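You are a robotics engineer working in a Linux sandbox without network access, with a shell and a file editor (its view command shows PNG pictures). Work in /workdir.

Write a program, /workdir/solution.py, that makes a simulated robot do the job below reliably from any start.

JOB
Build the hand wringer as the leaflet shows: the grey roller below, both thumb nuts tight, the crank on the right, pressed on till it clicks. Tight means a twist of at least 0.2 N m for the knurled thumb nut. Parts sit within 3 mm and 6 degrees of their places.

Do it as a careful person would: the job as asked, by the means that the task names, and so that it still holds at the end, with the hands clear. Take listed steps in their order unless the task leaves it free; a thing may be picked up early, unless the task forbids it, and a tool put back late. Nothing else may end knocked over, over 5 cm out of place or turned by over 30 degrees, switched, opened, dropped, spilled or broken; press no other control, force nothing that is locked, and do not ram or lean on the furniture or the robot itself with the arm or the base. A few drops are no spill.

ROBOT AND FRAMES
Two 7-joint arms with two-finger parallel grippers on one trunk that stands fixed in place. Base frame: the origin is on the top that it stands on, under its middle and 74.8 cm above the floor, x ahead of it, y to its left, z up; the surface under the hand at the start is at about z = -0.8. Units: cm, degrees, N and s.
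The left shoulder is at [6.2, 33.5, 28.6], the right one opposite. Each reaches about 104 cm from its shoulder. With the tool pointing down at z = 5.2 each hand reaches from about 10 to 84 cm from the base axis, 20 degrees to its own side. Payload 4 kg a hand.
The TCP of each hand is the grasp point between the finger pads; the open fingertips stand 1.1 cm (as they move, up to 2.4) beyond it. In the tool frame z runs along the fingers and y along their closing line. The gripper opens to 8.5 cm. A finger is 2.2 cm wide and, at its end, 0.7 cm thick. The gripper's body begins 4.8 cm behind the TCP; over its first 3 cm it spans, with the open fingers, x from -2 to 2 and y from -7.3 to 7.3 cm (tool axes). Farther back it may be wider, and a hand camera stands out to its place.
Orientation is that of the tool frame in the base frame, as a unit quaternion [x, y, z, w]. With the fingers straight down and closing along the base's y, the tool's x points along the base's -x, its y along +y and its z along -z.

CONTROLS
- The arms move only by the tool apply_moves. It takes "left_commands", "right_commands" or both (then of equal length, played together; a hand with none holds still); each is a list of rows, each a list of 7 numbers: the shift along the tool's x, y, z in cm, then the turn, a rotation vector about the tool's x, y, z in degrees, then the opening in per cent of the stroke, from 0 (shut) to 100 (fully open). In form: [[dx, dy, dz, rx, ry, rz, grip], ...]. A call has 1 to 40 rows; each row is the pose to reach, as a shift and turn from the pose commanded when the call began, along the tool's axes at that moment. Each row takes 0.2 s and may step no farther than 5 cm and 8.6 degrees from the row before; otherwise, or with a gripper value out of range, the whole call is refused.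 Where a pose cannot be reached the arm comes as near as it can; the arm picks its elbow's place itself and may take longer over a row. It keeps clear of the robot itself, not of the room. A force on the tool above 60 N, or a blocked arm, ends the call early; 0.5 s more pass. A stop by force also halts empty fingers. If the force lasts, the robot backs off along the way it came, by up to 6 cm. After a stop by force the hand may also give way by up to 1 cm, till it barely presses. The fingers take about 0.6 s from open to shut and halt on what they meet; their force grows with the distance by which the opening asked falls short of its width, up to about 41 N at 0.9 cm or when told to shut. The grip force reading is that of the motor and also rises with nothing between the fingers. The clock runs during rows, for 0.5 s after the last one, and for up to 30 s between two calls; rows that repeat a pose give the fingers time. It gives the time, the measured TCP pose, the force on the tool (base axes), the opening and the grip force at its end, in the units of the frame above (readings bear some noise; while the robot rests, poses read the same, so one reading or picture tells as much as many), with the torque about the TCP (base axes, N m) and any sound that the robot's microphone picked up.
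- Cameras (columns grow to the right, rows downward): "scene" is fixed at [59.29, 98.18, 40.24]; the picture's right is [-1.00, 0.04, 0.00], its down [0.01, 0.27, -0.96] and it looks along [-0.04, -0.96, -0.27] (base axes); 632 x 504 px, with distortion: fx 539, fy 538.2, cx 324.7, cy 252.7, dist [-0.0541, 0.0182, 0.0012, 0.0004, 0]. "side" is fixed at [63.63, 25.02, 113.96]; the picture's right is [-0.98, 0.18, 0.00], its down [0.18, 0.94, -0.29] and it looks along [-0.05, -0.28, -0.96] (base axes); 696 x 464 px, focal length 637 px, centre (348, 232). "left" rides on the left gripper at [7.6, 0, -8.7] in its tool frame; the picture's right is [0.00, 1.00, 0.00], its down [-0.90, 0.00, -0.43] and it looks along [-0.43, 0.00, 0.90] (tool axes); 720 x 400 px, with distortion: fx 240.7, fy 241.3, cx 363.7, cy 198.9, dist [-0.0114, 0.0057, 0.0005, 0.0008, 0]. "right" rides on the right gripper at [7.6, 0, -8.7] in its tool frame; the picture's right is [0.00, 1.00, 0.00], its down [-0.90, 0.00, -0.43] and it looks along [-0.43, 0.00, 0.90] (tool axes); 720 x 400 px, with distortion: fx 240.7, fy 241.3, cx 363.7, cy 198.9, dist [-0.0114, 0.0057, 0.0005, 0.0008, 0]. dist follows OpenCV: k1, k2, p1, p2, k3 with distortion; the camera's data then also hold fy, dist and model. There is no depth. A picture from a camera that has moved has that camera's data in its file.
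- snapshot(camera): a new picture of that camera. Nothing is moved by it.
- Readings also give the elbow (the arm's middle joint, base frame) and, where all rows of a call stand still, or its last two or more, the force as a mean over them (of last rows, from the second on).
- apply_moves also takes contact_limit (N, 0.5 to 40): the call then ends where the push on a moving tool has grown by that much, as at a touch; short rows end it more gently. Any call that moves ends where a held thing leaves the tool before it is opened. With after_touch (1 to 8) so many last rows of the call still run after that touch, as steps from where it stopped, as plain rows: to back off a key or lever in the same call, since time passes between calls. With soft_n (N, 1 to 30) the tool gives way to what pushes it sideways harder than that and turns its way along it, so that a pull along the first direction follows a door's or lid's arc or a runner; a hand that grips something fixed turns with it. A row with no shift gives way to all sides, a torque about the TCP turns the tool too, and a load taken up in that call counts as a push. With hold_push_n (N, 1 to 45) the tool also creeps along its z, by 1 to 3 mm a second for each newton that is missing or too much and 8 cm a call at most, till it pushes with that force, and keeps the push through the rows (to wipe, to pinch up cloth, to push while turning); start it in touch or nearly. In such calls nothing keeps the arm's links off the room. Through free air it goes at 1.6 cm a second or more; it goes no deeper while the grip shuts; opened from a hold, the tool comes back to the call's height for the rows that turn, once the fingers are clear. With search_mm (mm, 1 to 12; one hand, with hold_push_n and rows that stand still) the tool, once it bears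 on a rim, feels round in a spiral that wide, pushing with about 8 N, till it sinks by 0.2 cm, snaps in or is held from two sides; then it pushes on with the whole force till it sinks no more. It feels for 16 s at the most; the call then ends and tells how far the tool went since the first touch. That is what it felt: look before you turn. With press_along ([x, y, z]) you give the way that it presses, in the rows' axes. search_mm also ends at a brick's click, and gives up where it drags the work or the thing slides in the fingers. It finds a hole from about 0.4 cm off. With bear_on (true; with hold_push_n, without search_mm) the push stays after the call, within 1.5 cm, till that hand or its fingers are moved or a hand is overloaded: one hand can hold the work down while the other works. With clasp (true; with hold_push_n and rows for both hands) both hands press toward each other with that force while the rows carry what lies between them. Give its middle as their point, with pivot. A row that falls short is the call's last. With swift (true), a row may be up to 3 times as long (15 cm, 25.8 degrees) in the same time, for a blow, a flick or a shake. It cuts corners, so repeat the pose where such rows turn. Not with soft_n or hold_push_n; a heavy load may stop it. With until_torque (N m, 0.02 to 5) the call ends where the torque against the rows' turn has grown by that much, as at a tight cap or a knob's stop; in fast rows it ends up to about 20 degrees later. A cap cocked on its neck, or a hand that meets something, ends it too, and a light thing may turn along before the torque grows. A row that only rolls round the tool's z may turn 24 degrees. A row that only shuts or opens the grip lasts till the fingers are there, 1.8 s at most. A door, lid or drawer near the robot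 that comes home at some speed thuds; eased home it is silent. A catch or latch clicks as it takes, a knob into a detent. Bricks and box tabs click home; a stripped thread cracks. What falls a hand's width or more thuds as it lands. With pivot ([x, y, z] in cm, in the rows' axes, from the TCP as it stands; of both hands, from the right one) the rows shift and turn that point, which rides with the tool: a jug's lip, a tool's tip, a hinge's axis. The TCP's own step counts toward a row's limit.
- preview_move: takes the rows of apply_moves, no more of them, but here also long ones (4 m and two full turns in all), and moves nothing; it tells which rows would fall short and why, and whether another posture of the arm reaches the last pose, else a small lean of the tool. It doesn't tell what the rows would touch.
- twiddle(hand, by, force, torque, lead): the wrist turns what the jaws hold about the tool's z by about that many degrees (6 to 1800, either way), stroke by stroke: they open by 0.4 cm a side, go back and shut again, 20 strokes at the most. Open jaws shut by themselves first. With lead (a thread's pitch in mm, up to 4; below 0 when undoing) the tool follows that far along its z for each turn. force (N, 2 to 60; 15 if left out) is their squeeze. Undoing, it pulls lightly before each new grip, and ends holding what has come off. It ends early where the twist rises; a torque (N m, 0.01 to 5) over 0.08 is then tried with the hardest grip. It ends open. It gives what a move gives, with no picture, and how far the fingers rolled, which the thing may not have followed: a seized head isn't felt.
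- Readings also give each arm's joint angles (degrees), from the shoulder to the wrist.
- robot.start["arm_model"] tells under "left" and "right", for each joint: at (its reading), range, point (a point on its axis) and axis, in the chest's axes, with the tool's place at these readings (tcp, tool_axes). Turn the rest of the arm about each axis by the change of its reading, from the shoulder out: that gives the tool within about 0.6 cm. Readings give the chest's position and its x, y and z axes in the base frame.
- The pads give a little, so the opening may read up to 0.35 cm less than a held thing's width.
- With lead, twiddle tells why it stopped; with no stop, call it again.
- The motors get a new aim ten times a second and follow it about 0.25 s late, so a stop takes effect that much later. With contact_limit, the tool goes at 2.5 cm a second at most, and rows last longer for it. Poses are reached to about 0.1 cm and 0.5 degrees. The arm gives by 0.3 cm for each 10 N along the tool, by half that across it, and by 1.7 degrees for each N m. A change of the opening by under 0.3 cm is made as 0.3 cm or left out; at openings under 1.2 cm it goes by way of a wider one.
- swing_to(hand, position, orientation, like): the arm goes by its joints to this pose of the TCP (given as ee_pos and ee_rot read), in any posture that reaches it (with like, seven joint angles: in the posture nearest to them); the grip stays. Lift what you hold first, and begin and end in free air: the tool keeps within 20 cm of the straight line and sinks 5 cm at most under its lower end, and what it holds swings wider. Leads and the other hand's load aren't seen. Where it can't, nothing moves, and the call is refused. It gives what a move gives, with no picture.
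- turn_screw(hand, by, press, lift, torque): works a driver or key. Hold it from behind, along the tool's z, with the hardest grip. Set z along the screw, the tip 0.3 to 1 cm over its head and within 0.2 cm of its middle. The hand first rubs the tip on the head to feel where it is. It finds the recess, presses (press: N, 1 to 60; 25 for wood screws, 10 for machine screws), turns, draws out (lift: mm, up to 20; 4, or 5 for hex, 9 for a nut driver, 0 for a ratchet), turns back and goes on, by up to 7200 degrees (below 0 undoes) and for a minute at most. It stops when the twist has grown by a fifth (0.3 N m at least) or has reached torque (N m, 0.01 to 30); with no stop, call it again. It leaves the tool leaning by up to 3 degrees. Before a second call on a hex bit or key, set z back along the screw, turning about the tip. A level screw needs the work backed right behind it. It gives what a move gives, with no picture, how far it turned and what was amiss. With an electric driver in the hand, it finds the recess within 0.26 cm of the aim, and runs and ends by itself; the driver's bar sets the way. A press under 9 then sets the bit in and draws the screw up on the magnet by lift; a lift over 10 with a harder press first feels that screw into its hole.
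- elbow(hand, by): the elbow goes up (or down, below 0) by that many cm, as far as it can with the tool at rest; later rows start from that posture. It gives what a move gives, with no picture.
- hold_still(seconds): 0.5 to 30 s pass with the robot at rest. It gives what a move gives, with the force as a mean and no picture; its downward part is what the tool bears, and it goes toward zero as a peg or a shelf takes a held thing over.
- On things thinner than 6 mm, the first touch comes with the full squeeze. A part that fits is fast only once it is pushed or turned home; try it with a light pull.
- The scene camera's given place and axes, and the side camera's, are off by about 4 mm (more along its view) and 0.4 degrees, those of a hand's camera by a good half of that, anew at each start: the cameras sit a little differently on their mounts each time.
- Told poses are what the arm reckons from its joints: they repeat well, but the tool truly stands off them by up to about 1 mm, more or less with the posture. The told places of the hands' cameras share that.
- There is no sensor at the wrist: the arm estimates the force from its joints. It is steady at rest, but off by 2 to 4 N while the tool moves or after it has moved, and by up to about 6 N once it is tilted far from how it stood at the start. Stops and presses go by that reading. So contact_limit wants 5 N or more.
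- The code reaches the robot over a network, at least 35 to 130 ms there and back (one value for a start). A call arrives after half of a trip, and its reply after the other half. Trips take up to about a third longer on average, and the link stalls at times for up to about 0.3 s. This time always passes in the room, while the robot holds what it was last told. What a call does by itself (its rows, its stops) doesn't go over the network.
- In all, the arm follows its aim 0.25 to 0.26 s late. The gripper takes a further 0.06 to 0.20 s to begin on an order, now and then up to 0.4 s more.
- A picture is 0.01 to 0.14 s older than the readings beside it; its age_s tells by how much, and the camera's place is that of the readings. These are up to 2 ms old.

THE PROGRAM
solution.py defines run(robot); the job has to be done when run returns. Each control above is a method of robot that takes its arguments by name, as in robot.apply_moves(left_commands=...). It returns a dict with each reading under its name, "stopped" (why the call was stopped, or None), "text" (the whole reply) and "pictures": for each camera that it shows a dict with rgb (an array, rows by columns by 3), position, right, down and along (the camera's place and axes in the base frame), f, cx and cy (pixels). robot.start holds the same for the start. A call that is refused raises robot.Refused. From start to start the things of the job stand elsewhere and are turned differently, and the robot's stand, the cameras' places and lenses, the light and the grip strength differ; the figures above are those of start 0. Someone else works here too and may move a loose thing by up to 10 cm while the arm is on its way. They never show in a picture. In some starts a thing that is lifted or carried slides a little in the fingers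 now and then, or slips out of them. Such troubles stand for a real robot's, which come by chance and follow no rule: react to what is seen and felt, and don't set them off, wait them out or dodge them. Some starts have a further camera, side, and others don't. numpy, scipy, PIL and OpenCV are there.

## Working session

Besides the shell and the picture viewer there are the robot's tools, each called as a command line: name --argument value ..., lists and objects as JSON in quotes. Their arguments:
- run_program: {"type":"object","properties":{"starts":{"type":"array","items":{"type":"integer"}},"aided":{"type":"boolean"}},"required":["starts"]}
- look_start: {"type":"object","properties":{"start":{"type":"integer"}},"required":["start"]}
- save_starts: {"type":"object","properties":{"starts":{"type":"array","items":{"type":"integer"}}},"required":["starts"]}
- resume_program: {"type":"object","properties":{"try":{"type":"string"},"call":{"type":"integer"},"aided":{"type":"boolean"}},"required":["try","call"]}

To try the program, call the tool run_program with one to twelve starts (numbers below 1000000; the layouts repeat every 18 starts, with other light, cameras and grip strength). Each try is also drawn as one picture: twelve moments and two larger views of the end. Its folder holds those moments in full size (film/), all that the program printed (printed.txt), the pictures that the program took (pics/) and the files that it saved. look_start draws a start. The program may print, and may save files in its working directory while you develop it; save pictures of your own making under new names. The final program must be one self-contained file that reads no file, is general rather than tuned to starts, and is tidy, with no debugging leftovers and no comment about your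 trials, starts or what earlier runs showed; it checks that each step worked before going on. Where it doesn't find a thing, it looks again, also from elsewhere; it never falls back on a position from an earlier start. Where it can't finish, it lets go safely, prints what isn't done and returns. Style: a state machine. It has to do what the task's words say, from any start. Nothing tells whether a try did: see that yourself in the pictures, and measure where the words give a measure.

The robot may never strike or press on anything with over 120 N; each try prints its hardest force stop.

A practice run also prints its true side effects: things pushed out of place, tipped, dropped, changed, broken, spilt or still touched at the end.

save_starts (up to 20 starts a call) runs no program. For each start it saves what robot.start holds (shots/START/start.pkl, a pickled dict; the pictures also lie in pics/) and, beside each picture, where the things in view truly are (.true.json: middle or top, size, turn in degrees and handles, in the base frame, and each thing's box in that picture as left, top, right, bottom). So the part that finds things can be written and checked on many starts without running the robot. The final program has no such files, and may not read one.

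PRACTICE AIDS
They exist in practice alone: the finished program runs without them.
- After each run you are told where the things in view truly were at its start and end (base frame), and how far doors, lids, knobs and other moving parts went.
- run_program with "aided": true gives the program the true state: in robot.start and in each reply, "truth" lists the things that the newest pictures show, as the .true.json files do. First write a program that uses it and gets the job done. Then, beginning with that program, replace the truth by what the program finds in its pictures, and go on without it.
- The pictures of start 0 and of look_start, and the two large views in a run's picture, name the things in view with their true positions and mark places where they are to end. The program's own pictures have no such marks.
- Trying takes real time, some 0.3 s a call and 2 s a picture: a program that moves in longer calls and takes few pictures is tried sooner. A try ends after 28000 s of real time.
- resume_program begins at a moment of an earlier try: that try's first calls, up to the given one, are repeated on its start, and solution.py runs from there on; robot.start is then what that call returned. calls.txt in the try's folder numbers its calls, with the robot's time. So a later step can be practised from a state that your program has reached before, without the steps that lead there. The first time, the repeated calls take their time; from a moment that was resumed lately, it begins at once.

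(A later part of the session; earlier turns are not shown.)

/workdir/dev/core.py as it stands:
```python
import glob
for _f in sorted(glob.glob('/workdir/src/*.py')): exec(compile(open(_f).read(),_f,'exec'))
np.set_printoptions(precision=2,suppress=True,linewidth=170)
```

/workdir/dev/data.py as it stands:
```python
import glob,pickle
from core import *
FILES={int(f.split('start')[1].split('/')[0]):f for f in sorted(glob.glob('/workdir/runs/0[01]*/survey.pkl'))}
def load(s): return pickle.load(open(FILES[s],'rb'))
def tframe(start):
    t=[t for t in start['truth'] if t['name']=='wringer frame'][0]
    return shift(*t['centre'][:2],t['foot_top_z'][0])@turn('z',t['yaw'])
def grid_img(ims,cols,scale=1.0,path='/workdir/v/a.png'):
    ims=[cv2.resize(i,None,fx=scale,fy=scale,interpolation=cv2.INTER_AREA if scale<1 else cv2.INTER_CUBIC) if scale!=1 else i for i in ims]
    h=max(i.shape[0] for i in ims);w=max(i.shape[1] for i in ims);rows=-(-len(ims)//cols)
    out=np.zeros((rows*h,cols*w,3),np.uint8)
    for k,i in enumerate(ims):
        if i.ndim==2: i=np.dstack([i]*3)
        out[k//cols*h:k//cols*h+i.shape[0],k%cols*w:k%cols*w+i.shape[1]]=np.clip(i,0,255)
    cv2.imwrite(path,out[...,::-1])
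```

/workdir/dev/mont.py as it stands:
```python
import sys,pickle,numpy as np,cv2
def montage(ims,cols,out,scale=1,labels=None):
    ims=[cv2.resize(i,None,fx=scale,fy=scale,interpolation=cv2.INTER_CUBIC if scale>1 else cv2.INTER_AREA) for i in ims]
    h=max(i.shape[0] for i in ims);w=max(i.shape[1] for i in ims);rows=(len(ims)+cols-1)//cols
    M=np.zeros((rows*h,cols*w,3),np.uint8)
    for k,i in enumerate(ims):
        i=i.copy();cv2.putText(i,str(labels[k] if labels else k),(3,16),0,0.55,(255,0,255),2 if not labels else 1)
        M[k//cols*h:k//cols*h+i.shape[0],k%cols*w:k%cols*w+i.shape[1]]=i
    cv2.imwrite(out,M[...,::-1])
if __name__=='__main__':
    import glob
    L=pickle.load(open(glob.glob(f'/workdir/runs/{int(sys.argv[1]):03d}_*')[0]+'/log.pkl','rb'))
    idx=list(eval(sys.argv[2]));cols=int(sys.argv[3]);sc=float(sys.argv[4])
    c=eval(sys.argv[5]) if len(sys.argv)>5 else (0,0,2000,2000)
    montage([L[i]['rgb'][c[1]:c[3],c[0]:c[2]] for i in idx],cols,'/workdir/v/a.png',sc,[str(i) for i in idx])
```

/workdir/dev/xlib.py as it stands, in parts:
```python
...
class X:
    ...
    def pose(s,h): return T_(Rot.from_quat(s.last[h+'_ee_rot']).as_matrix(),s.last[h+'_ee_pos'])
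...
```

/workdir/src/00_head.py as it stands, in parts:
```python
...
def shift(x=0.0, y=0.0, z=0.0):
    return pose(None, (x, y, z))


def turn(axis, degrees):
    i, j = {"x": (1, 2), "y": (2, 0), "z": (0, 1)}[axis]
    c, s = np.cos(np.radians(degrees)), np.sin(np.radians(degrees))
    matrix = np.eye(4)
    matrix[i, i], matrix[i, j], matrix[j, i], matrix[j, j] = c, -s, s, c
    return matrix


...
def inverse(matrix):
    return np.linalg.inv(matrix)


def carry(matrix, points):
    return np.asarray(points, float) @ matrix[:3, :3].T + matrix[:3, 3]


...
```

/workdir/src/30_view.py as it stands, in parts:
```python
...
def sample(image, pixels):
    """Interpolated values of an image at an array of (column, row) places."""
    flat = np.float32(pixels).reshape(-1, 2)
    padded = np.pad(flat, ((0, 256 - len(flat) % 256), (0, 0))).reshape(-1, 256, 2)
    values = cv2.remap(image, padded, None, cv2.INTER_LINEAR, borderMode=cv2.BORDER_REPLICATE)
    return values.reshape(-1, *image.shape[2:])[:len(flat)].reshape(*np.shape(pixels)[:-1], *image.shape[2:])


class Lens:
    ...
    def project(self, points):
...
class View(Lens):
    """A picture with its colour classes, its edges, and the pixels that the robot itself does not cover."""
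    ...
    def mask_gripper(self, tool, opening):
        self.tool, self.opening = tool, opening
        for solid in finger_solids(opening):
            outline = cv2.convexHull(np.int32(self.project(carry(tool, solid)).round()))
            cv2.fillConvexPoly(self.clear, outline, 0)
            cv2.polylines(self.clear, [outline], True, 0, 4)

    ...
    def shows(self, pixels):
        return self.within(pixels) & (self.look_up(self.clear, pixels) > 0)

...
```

View /workdir/v/a.png

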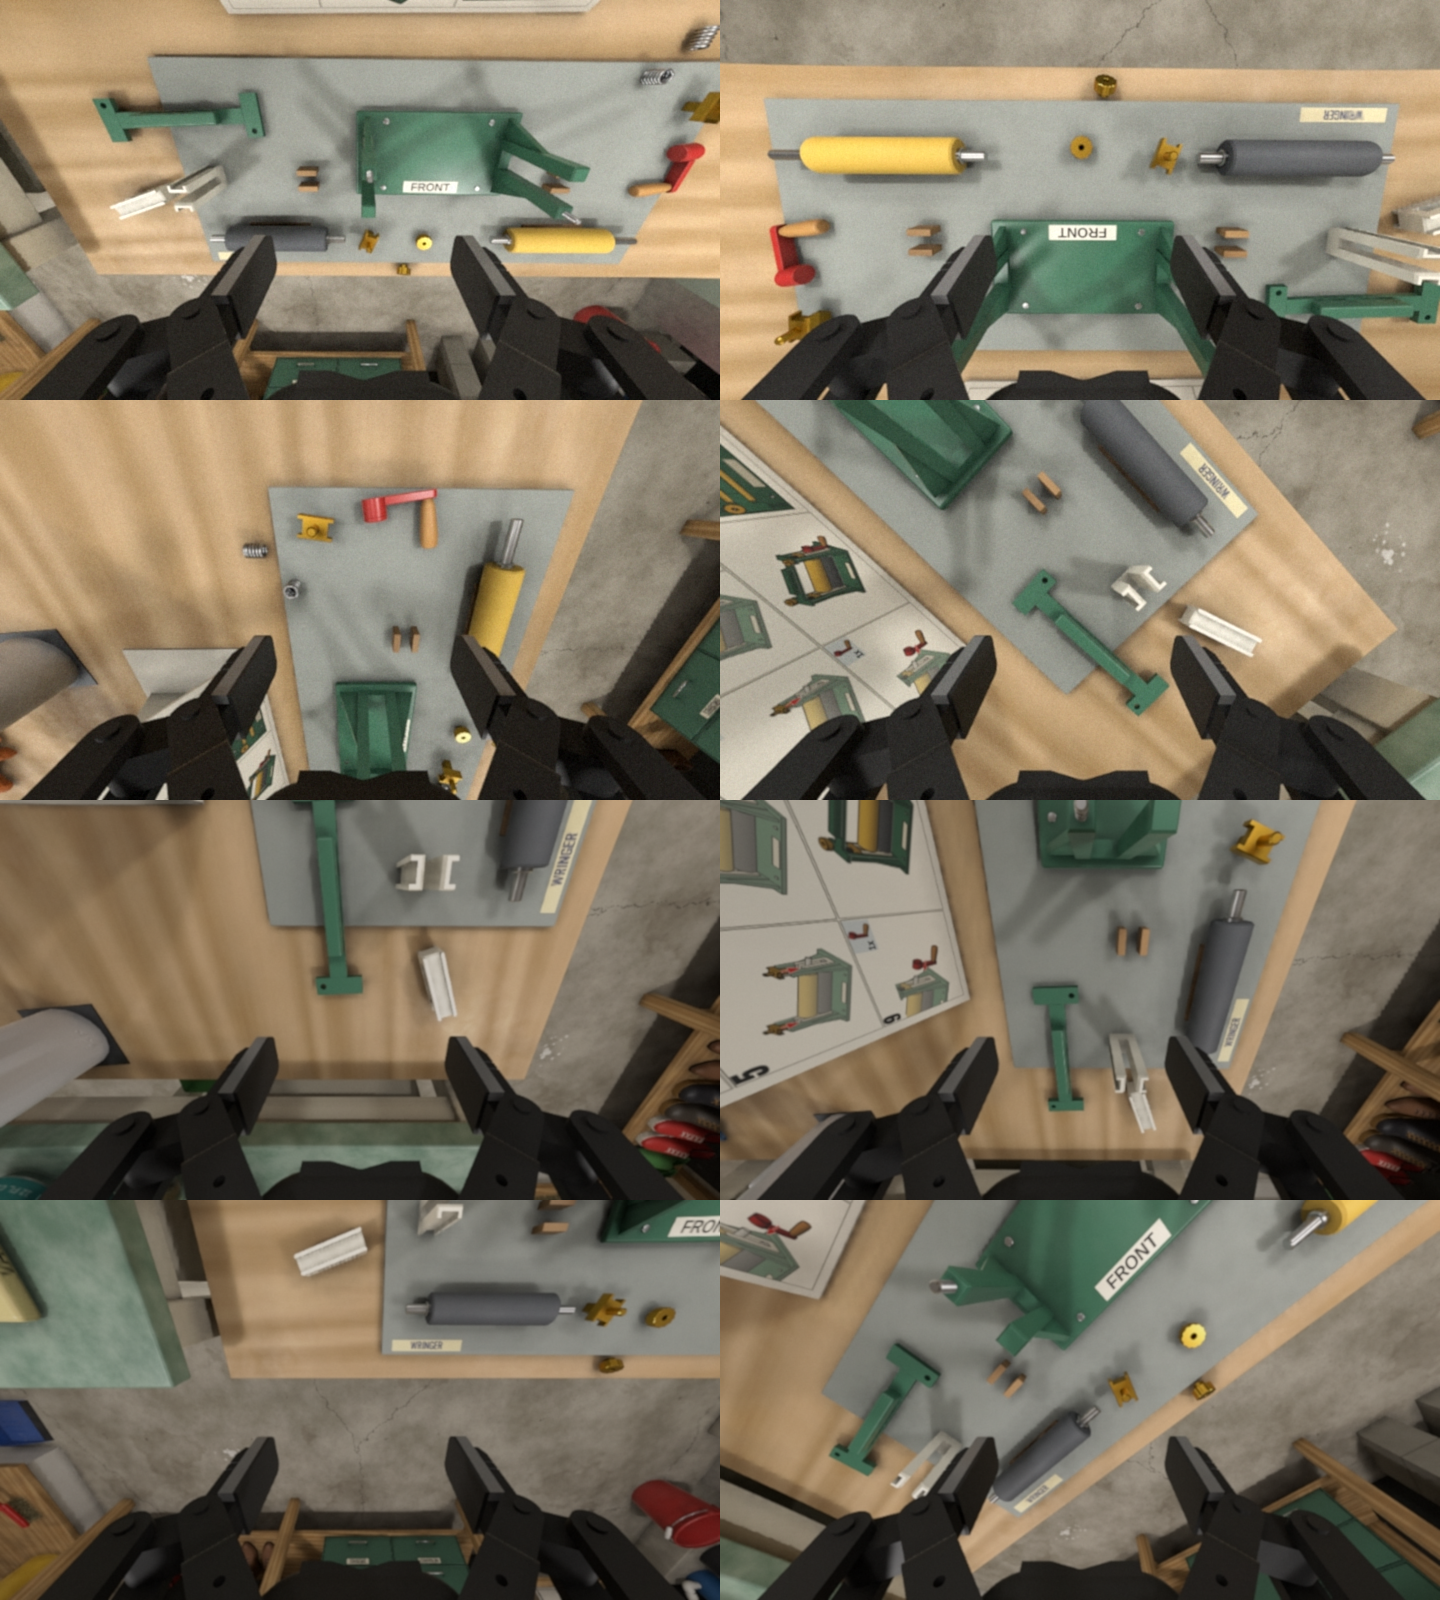

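```bash
cd /workdir && ls shots/*/pics | grep -c side.png; ls shots | wc -l; cd dev && cat > c1.py <<'E'
from data import *
for k in sorted(FILES):
    s,log=load(k);F=tframe(s);out=[]
    grid=carry(F,[(x,y,0) for x in np.arange(-35,35,1.) for y in np.arange(-18,11,1.)])
    for cam,pic,rd in [(c,s['pictures'][c],s) for c in ('scene','side')]+[(l[0],l[1],l[2]) for l in log]:
        v=View(cam,pic,np.eye(4),np.ones(3))
        if cam in HANDS: v.mask_gripper(pose(Rotation.from_quat(rd[cam+'_ee_rot']).as_matrix(),rd[cam+'_ee_pos']),8.5)
        p=v.project(grid);p=p[v.shows(p)]
        m=np.median(sample(v.image,p),axis=0);out.append(m)
    out=np.array(out)
    print(k,out[:,1].astype(int),'R/G',(out[[0,1,2,6],0]/out[[0,1,2,6],1]),'B/G',(out[[0,1,2,6],2]/out[[0,1,2,6],1]))
print(log[0][3][:4])
E
python3 c1.py
```

```text
24
24
0 [177 151 155 159 146 139 130 149 138 128] R/G [0.99 1.02 0.99 0.96] B/G [0.9  0.93 0.96 0.96]
1 [130 117 147 151 143 147 149 150 167 131] R/G [1.   1.01 0.96 1.03] B/G [0.89 0.91 0.92 0.86]
2 [120 111 119 114 127 104 132 142 136 131] R/G [0.99 1.   1.04 0.91] B/G [0.93 0.94 0.92 0.96]
4 [133 128 127 154 148 139 117 118 106 122] R/G [0.99 1.02 1.   0.96] B/G [0.82 0.91 0.93 0.93]
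5 [141 134 120 128 121 117 126 147 116 138] R/G [0.97 0.95 1.   0.95] B/G [0.89 0.99 0.95 0.97]
6 [138 148 161 169 167 169 168 175 132 145] R/G [0.98 0.98 0.98 0.95] B/G [0.94 0.95 0.95 0.97]
7 [138 125 169 187 156 166 140 152 152 157] R/G [1.04 1.02 0.98 0.98] B/G [0.85 0.91 0.9  0.9 ]
8 [113 125 131 130 137 133 158 145 150 148] R/G [1.01 0.99 0.97 0.98] B/G [0.87 0.95 0.94 0.96]
9 [159 130 158 151 141 138 161 153 151 157] R/G [1.   1.04 0.99 1.03] B/G [0.85 0.9  0.9  0.91]
10 [137 122 149 143 154 155 121 135 121 125] R/G [0.97 0.98 0.96 0.97] B/G [0.87 0.91 0.94 0.94]
11 [167 171 155 147 157 146 151 162 164 157] R/G [1.01 1.   0.99 0.96] B/G [0.88 0.9  0.91 0.9 ]
12 [155 132 163 158 156 155 168 165 170 159] R/G [1.   0.93 1.03 1.02] B/G [0.91 0.97 0.91 0.9 ]
13 [169 144 150 157 154 136 163 146 160 146] R/G [0.98 0.93 0.99 0.92] B/G [0.93 0.98 0.95 0.92]
14 [141 137 156 156 131 135 115 115 123 122] R/G [0.98 1.05 0.99 1.  ] B/G [0.9  0.88 0.9  0.93]
15 [169 178 147 174 172 160 196 197 179 162] R/G [1.02 0.96 1.01 1.  ] B/G [0.88 0.92 0.88 0.91]
16 [156 119 137 138 145 144 144 120 121 113] R/G [1.05 1.04 1.04 1.01] B/G [0.86 0.9  0.89 0.94]
17 [125 125 143 127 134 130 152 151 149 147] R/G [1.04 0.98 1.01 1.  ] B/G [0.84 0.94 0.9  0.96]
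39 [156 153 160 181 169 161 148 143 150 144] R/G [0.96 0.98 0.98 0.99] B/G [0.9  0.96 0.97 0.98]
[{'name': 'bearing liner', 'centre': [74.6, -10.3, 4.3], 'size': [2.3, 3.4, 8.2], 'yaw': 92.0, 'tilt': 0, 'foot_top_z': [0.2, 8.4]}, {'name': 'pressure block', 'centre': [56.8, -1.5, 2.7], 'size': [2.3, 3.4, 5.0], 'yaw': 14.0, 'tilt': 0, 'foot_top_z': [0.2, 5.2]}, {'name': 'wringer spring', 'centre': [57.8, 36.5, 1.3], 'size': [1.9, 1.9, 2.2], 'yaw': -155.0, 'tilt': 0, 'foot_top_z': [0.2, 2.4]}, {'name': 'bearing liner', 'centre': [72.6, 15.9, 4.3], 'size': [2.3, 3.4, 8.2], 'yaw': -79.0, 'tilt': 0, 'foot_top_z': [0.2, 8.4]}]
```

```bash
cd /workdir/dev && cat >> data.py <<'E'
NAMES={'bearing liner':'liner','pressure block':'block','wringer spring':'spring','grey roller':'grey roller','yellow roller':'yellow roller','top bar':'bar','knurled thumb nut':'nut','wringer crank':'crank'}
def tparts(start):
    """(kind, pose or None, truth entry)"""
    F=tframe(start);out=[]
    for t in start['truth']:
        k=NAMES.get(t['name'])
        if not k: continue
        P=None;m=shift(*-SHAPES[k].middle)
        if 'roller' in k: P=shift(*t['centre'])@pose(F[:3,:3])@m
        elif t['tilt']<2: P=shift(*t['centre'])@turn('z',t['yaw'])@m
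        out.append((k,P,t))
    return out
def rtool(rd,h): return pose(Rotation.from_quat(rd[h+'_ee_rot']).as_matrix(),rd[h+'_ee_pos'])
E
cat > c2.py <<'E'
from data import *
from collections import defaultdict
D=defaultdict(list)
for k in sorted(FILES):
    s,log=load(k);F=tframe(s);parts=[(a,b) for a,b,c in tparts(s) if b is not None]+[('frame',F)]
    grid=carry(F,[(x,y,0) for x in np.arange(-35,35,1.) for y in np.arange(-18,11,1.)])
    tab=carry(F,[(x,y,-.9) for x in np.arange(-45,45,1.) for y in np.arange(-23,15,1.) if abs(x)>39 or y<-21 or y>13])
    for cam,pic,rd,_ in log:
        v=View(cam,pic,np.eye(4),np.ones(3));v.mask_gripper(rtool(rd,cam),8.5)
        p=v.project(grid);p=p[v.shows(p)];c=sample(v.image,p);m=np.median(c,axis=0);D['board'].append(c/m)
        p=v.project(tab);p=p[v.shows(p)];D['table'].append(sample(v.image,p)/m)
        for kind,P in parts:
            sh=SHAPES[kind];mask=np.zeros_like(v.clear)
            if carry(inverse(v.pose),P[:3,3])[2]<8: continue
            for so,pa in zip(sh.solids,sh.paints):
                if pa==sh.paints[0]: cv2.fillConvexPoly(mask,cv2.convexHull(np.int32(v.project(carry(P,so)).round())),1)
            mask=cv2.erode(mask,np.ones((7,7),np.uint8))&v.clear
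            c=v.image[mask>0]/m
            D[kind].append(c[np.random.permutation(len(c))[:300]])
ims=[]
for n in D:
    c=np.vstack(D[n])+0.02;u,w,b=np.log(c[:,0]/c[:,1]),np.log(c[:,2]/c[:,1]),c[:,1]
    print(f'{n:14s}',len(c),'lnR/G',np.percentile(u,[5,25,50,75,95]),'lnB/G',np.percentile(w,[5,25,50,75,95]),'G',np.percentile(b,[5,25,50,75,95]))
E
python3 c2.py
```

```text
board          190974 lnR/G [-0.43 -0.02 -0.01  0.01  0.18] lnB/G [-0.34 -0.05  0.02  0.04  0.08] G [0.48 0.79 1.02 1.14 1.29]
table          51180 lnR/G [0.04 0.16 0.18 0.19 0.22] lnB/G [-0.24 -0.21 -0.18 -0.15 -0.04] G [0.71 1.05 1.18 1.28 1.41]
liner          39752 lnR/G [0.02 0.03 0.04 0.06 0.08] lnB/G [-0.08 -0.04 -0.02 -0.    0.03] G [0.53 0.79 0.98 1.18 1.58]
spring         22844 lnR/G [-0.18 -0.01  0.01  0.02  0.05] lnB/G [-0.12  0.03  0.06  0.08  0.11] G [0.23 0.56 0.75 0.91 1.11]
block          39695 lnR/G [0.02 0.24 0.29 0.34 0.44] lnB/G [-1.74 -1.18 -1.02 -0.81 -0.18] G [0.42 0.54 0.65 0.81 1.26]
grey roller    32647 lnR/G [-0.02 -0.01  0.    0.01  0.07] lnB/G [-0.01  0.07  0.09  0.11  0.13] G [0.3  0.54 0.68 0.76 0.85]
yellow roller  34800 lnR/G [0.06 0.14 0.18 0.21 0.23] lnB/G [-0.72 -0.66 -0.61 -0.53 -0.32] G [0.69 1.09 1.32 1.42 1.56]
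bar            23382 lnR/G [-0.46 -0.43 -0.4  -0.34 -0.11] lnB/G [-0.19 -0.16 -0.14 -0.12 -0.06] G [0.38 0.65 0.82 0.88 0.97]
nut            33248 lnR/G [0.01 0.11 0.24 0.27 0.33] lnB/G [-1.24 -0.96 -0.85 -0.5   0.02] G [0.42 0.76 0.99 1.35 1.71]
frame          37500 lnR/G [-0.51 -0.43 -0.37 -0.28  0.02] lnB/G [-0.2  -0.15 -0.12 -0.08  0.01] G [0.4  0.57 0.72 0.89 1.22]
```

```bash
cd /workdir/dev && cat > c3.py <<'E'
from data import *
ims=[]
for k,i in ((14,3),(14,5),(1,0),(7,1),(16,5),(2,4)):
    s,log=load(k);F=tframe(s)
    grid=carry(F,[(x,y,0) for x in np.arange(-35,35,1.) for y in np.arange(-18,11,1.)])
    cam,pic,rd,_=log[i]
    v=View(cam,pic,np.eye(4),np.ones(3));v.mask_gripper(rtool(rd,cam),8.5)
    p=v.project(grid);p=p[v.shows(p)];c=sample(v.image,p);l=np.log(c+2);ok=(np.abs(l[:,0]-l[:,1])<.12)&(np.abs(l[:,2]-l[:,1]+.08)<.15);m=np.median(c[ok],axis=0)
    im=cv2.GaussianBlur(v.image,(0,0),1.0)/m;l=np.log(im+.02)
    a=np.dstack([128+(l[...,0]-l[...,1])*800,128*im[...,1],128+(l[...,2]-l[...,1])*800])
    a[v.clear==0]*=.3
    ims+=[pic['rgb'],a]
grid_img(ims,4,.6)
E
python3 c3.py
```

```text
(no output)
```

View /workdir/v/a.png

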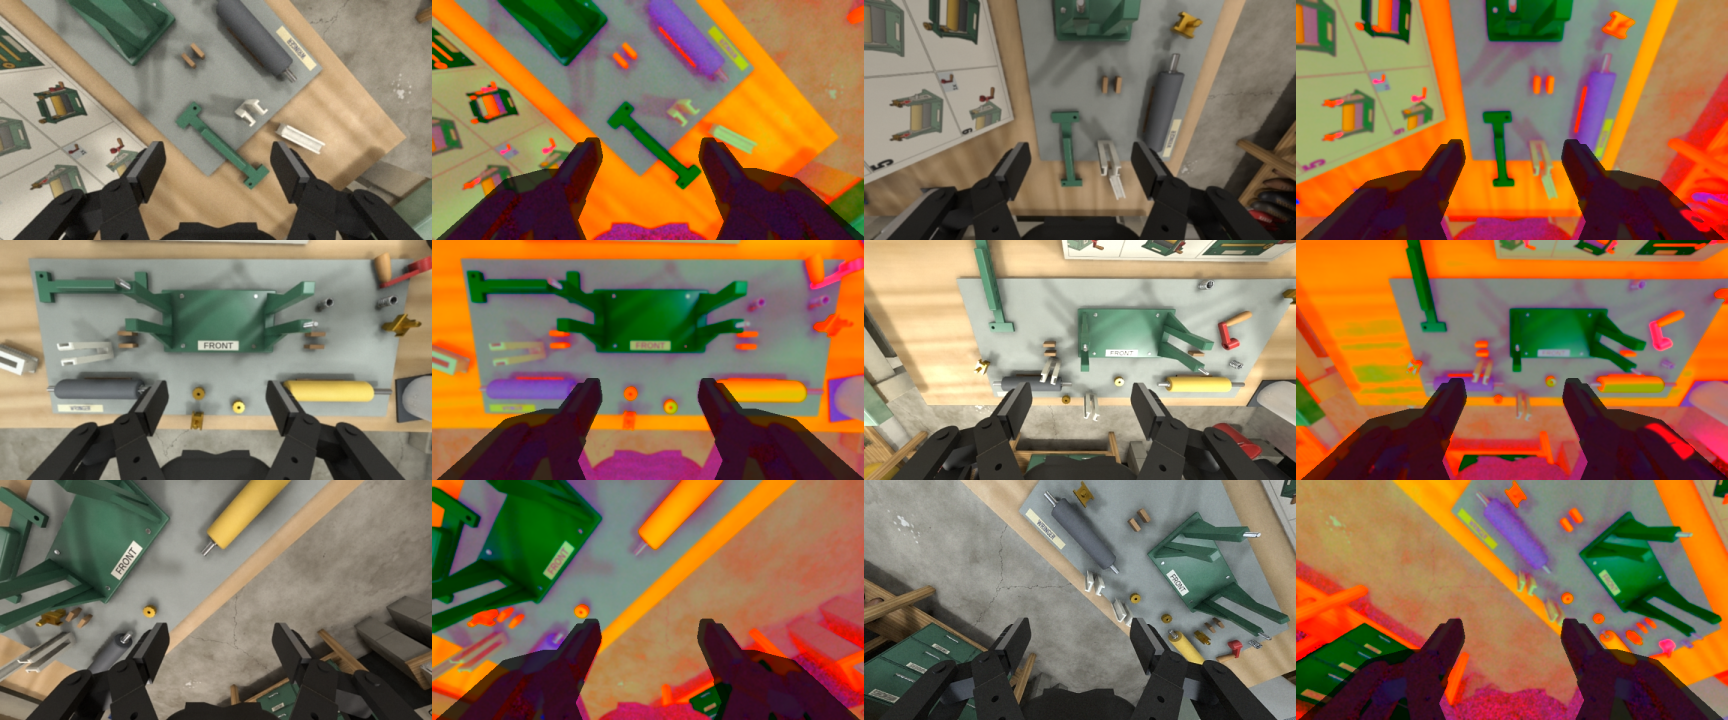

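```bash
cd /workdir/dev && sed -n 1,32p dims.py; cat bundle.py | head -45
```

```text
"""offline: fit dimensions. each view gets its own small pose offset"""
import sys;sys.path.insert(0,'/workdir/dev')
from core import *
import pickle,glob
from mont import montage
def log(n): return pickle.load(open(glob.glob(f'/workdir/runs/{n:03d}_*')[0]+'/log.pkl','rb'))
def meas(p,lens,S,T,reach,mask=None):
    eye=carry(inverse(T),lens.pose[:3,3]);i,c=S.edges_seen(eye)
    px=lens.project(carry(T,S.points[i]));t=lens.project(carry(T,S.points[i]+0.01*S.tangents[i]))-px
    n=unit(t)[:,::-1]*[1,-1];o=np.arange(-reach-1,reach+1.01,0.25)
    im=cv2.GaussianBlur(np.float32(p['rgb']),(0,0),0.7)
    pr=sample(im,px[:,None]+o[None,:,None]*n[:,None]);g=np.linalg.norm(pr[:,4:]-pr[:,:-4],axis=2);o=o[2:-2]
    g=ndimage.gaussian_filter1d(g,1.2,axis=1)
    pk=(g>=np.roll(g,1,1))&(g>np.roll(g,-1,1));pk[:,[0,-1]]=False
    sc=np.sqrt(g)*pk*np.exp(-0.5*(o/(0.6*reach))**2);k=sc.argmax(1);gm=g[np.arange(len(k)),k]
    ok=lens.within(px)&(sc.max(1)>0)&(gm>3)
    if mask is not None: ok&=mask(p,lens,carry(T,S.points[i]))
    return i[ok],n[ok],(px+o[k][:,None]*n)[ok],np.minimum(gm[ok]/12,1)
def dimfit(build,D,free,pics,Ts,spacing=0.15,mask=None,sched=(6,5,4,3,3,2,2,1.5,1.5),vs=(0.1,0.005),hold=2,crop=None,sc=2,cols=4,out='v/a.png',show=None):
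    D=dict(D);lens=[Lens(p,np.eye(4)) for p in pics];Ts=[t.copy() for t in Ts];D0=dict(D)
    for it,reach in enumerate(sched):
        pa,ho=build(**D);S=Shape(pa,ho,spacing)
        # sample motion per dimension through nearest-edge barycentric weights
        mv=[]
        if it>=hold:
            W=[]
            for j,sol in enumerate(S.solids):
                m=np.flatnonzero(S.owner==j);d=sol[None]-S.points[m][:,None];al=(d*S.tangents[m][:,None]).sum(2);off=np.linalg.norm(d-al[...,None]*S.tangents[m][:,None],axis=2)
                a=(off*1e3+np.where(al<0,0,9)).argmin(1);b=(off*1e3+np.where(al>0,0,9)).argmin(1);r=np.arange(len(m));W.append((m,a,b,(-al[r,a]/(al[r,b]-al[r,a]))[:,None]))
            for k in free:
                p2,h2=build(**{**D,k:D[k]+1e-3});dv=[(b-a)/1e-3 for a,b in zip(S.solids,[s for v in p2.values() for s in v])];M=np.zeros_like(S.points)
                for (m,a,b,u),d in zip(W,dv): M[m]=d[a]*(1-u)+d[b]*u
from dims import *
def dimjac(build,D,free,S,ho):
    W=[];mv=[]
    for j,sol in enumerate(S.solids):
        m=np.flatnonzero(S.owner==j);d=sol[None]-S.points[m][:,None];al=(d*S.tangents[m][:,None]).sum(2);off=np.linalg.norm(d-al[...,None]*S.tangents[m][:,None],axis=2)
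        a=(off*1e3+np.where(al<0,0,9)).argmin(1);b=(off*1e3+np.where(al>0,0,9)).argmin(1);r=np.arange(len(m));W.append((m,a,b,(-al[r,a]/(al[r,b]-al[r,a]))[:,None]))
    for k in free:
        p2,h2=build(**{**D,k:D[k]+1e-3});dv=[(b-a)/1e-3 for a,b in zip(S.solids,[s for v in p2.values() for s in v])];M=np.zeros_like(S.points)
        for (m,a,b,u),d in zip(W,dv): M[m]=d[a]*(1-u)+d[b]*u
        if ho: M[S.owner<0]=np.vstack([(b[0]-a[0])/1e-3 for a,b in zip(ho,h2)])
        mv.append(M)
    return mv
def bundle(build,D,free,pics,T,mounts,offs,sched,spacing=0.4,hold=3,fitmount=True,vs=(0.06,0.0015),mask=None,inhand=False,ps=1):
    D=dict(D);T=T.copy();mounts=dict(mounts);offs=offs.copy()
    for it,reach in enumerate(sched):
        pa,ho=build(**D);S=Shape(pa,ho,spacing);mv=dimjac(build,D,free,S,ho) if it>=hold else [];nd=len(mv)
        N=nd+18+6*len(pics);H=np.zeros((N,N));g=np.zeros(N);rs=[];ls=[]
        for v,p in enumerate(pics):
            l=Lens(p,mounts[p['cam']]@nudge(offs[v]));ls.append(l);i,n,tg,w=meas(p,l,S,T,reach,mask);P=S.points[i]
            f=lambda P:((l.project(carry(T,P))-tg)*n).sum(1);r=f(P)
            G=np.stack([(f(P+1e-3*e)-r)/1e-3 for e in np.eye(3)],1);J=np.zeros((len(r),N))
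            for k in range(nd): J[:,k]=(G*mv[k][i]).sum(1)
            J[:,nd:nd+6]=np.c_[G,np.cross(P,G)];C=inverse(l.pose)@T;Gc=G@C[:3,:3].T;Jc=-np.c_[Gc,np.cross(carry(C,P),Gc)]
            a=nd+6+6*(p['cam']=='right');J[:,a:a+6]=Jc;J[:,nd+18+6*v:nd+24+6*v]=Jc;w=w/(1+(r/(0.35*reach))**2)
            H+=J.T@(J*w[:,None]);g+=J.T@(w*r);rs+=list(r)
        pv=np.tile([1/vs[0]**2]*3+[1/vs[1]**2]*3,len(pics))*(30 if it<hold else 1)
        H+=np.diag(np.r_[[1/0.15**2]*nd,[ps]*6,[1 if fitmount else 1e12]*12,pv]);g[nd+18:]+=pv*offs.ravel();x=-np.linalg.solve(H,g)
        for k in range(nd): D[free[k]]+=x[k]
        T=T@nudge(x[nd:nd+6]);offs+=x[nd+18:].reshape(-1,6)
        for j,h in enumerate(HANDS): mounts[h]=mounts[h]@nudge(x[nd+6+6*j:nd+12+6*j])
    print({k:round(float(v),2) for k,v in D.items()},'med',np.mean(np.abs(rs)).round(2))
    return D,T,mounts,offs,S,ls
def frame(px,pt,y0,y1,top,base,sill,sr,sy,gt,gy,gz,bx,by,st,ch):
    return {'g':[box(bx,by,(0,base))]+mirrored([box((px-pt,px+pt),(y0,y1),(base-.01,top-.4)),box((px-pt,px+pt),(y0+ch,y1),(top,))],'xy')+mirrored([box((px-pt,px+pt),y0+.01,(base-.01,sill))],'x')
      +mirrored([box((px-gt,px+gt),(y1-.01,gy),(base-.01,)),box((px-gt,px+gt),(y1-.01,),(gz,))],'xy')
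      +[lathe('z',[(top-.01,sr),(st,sr)],(s*px,-s*sy,0)) for s in(1,-1)]},[]
def truth(L,name,k=0):
    T={tuple(np.round(t['centre'][:2],0)):t for p in L for t in p['truth'] if t['name']==name};return list(T.values())[k]
if __name__=='__main__':
  for s in (2,10):
    L=pickle.load(open(f'runs/007_start{s}/log.pkl','rb'));t=truth(L,'wringer frame')
    D=dict(px=9.5,pt=0.7,y0=1.25,y1=2.65,top=13.7,base=1,sill=2.1,sr=0.3,sy=2,gt=0.37,gy=5.4,gz=9.2,bx=11,by=6,st=15.6,ch=0.1)
    D,T,m,o,S,ls=bundle(frame,D,list(D),L,shift(*t['centre'][:2],t['foot_top_z'][0])@turn('z',t['yaw']),{h:np.eye(4) for h in HANDS},np.zeros((len(L),6)),(8,8,7,6,5,4,3,3,2,2,1.5,1.5,1.5),hold=5,mask=fingers_mask(''))
    print(T[:3,3],lean(T),t['centre'],t['foot_top_z'],[(m[h][:3,3],np.degrees(rotation_vector(m[h]))) for h in m],o.std(0)*[1,1,1,57,57,57])
    pickle.dump((m,o,T),open(f'dev/cal{s}.pkl','wb'))
```

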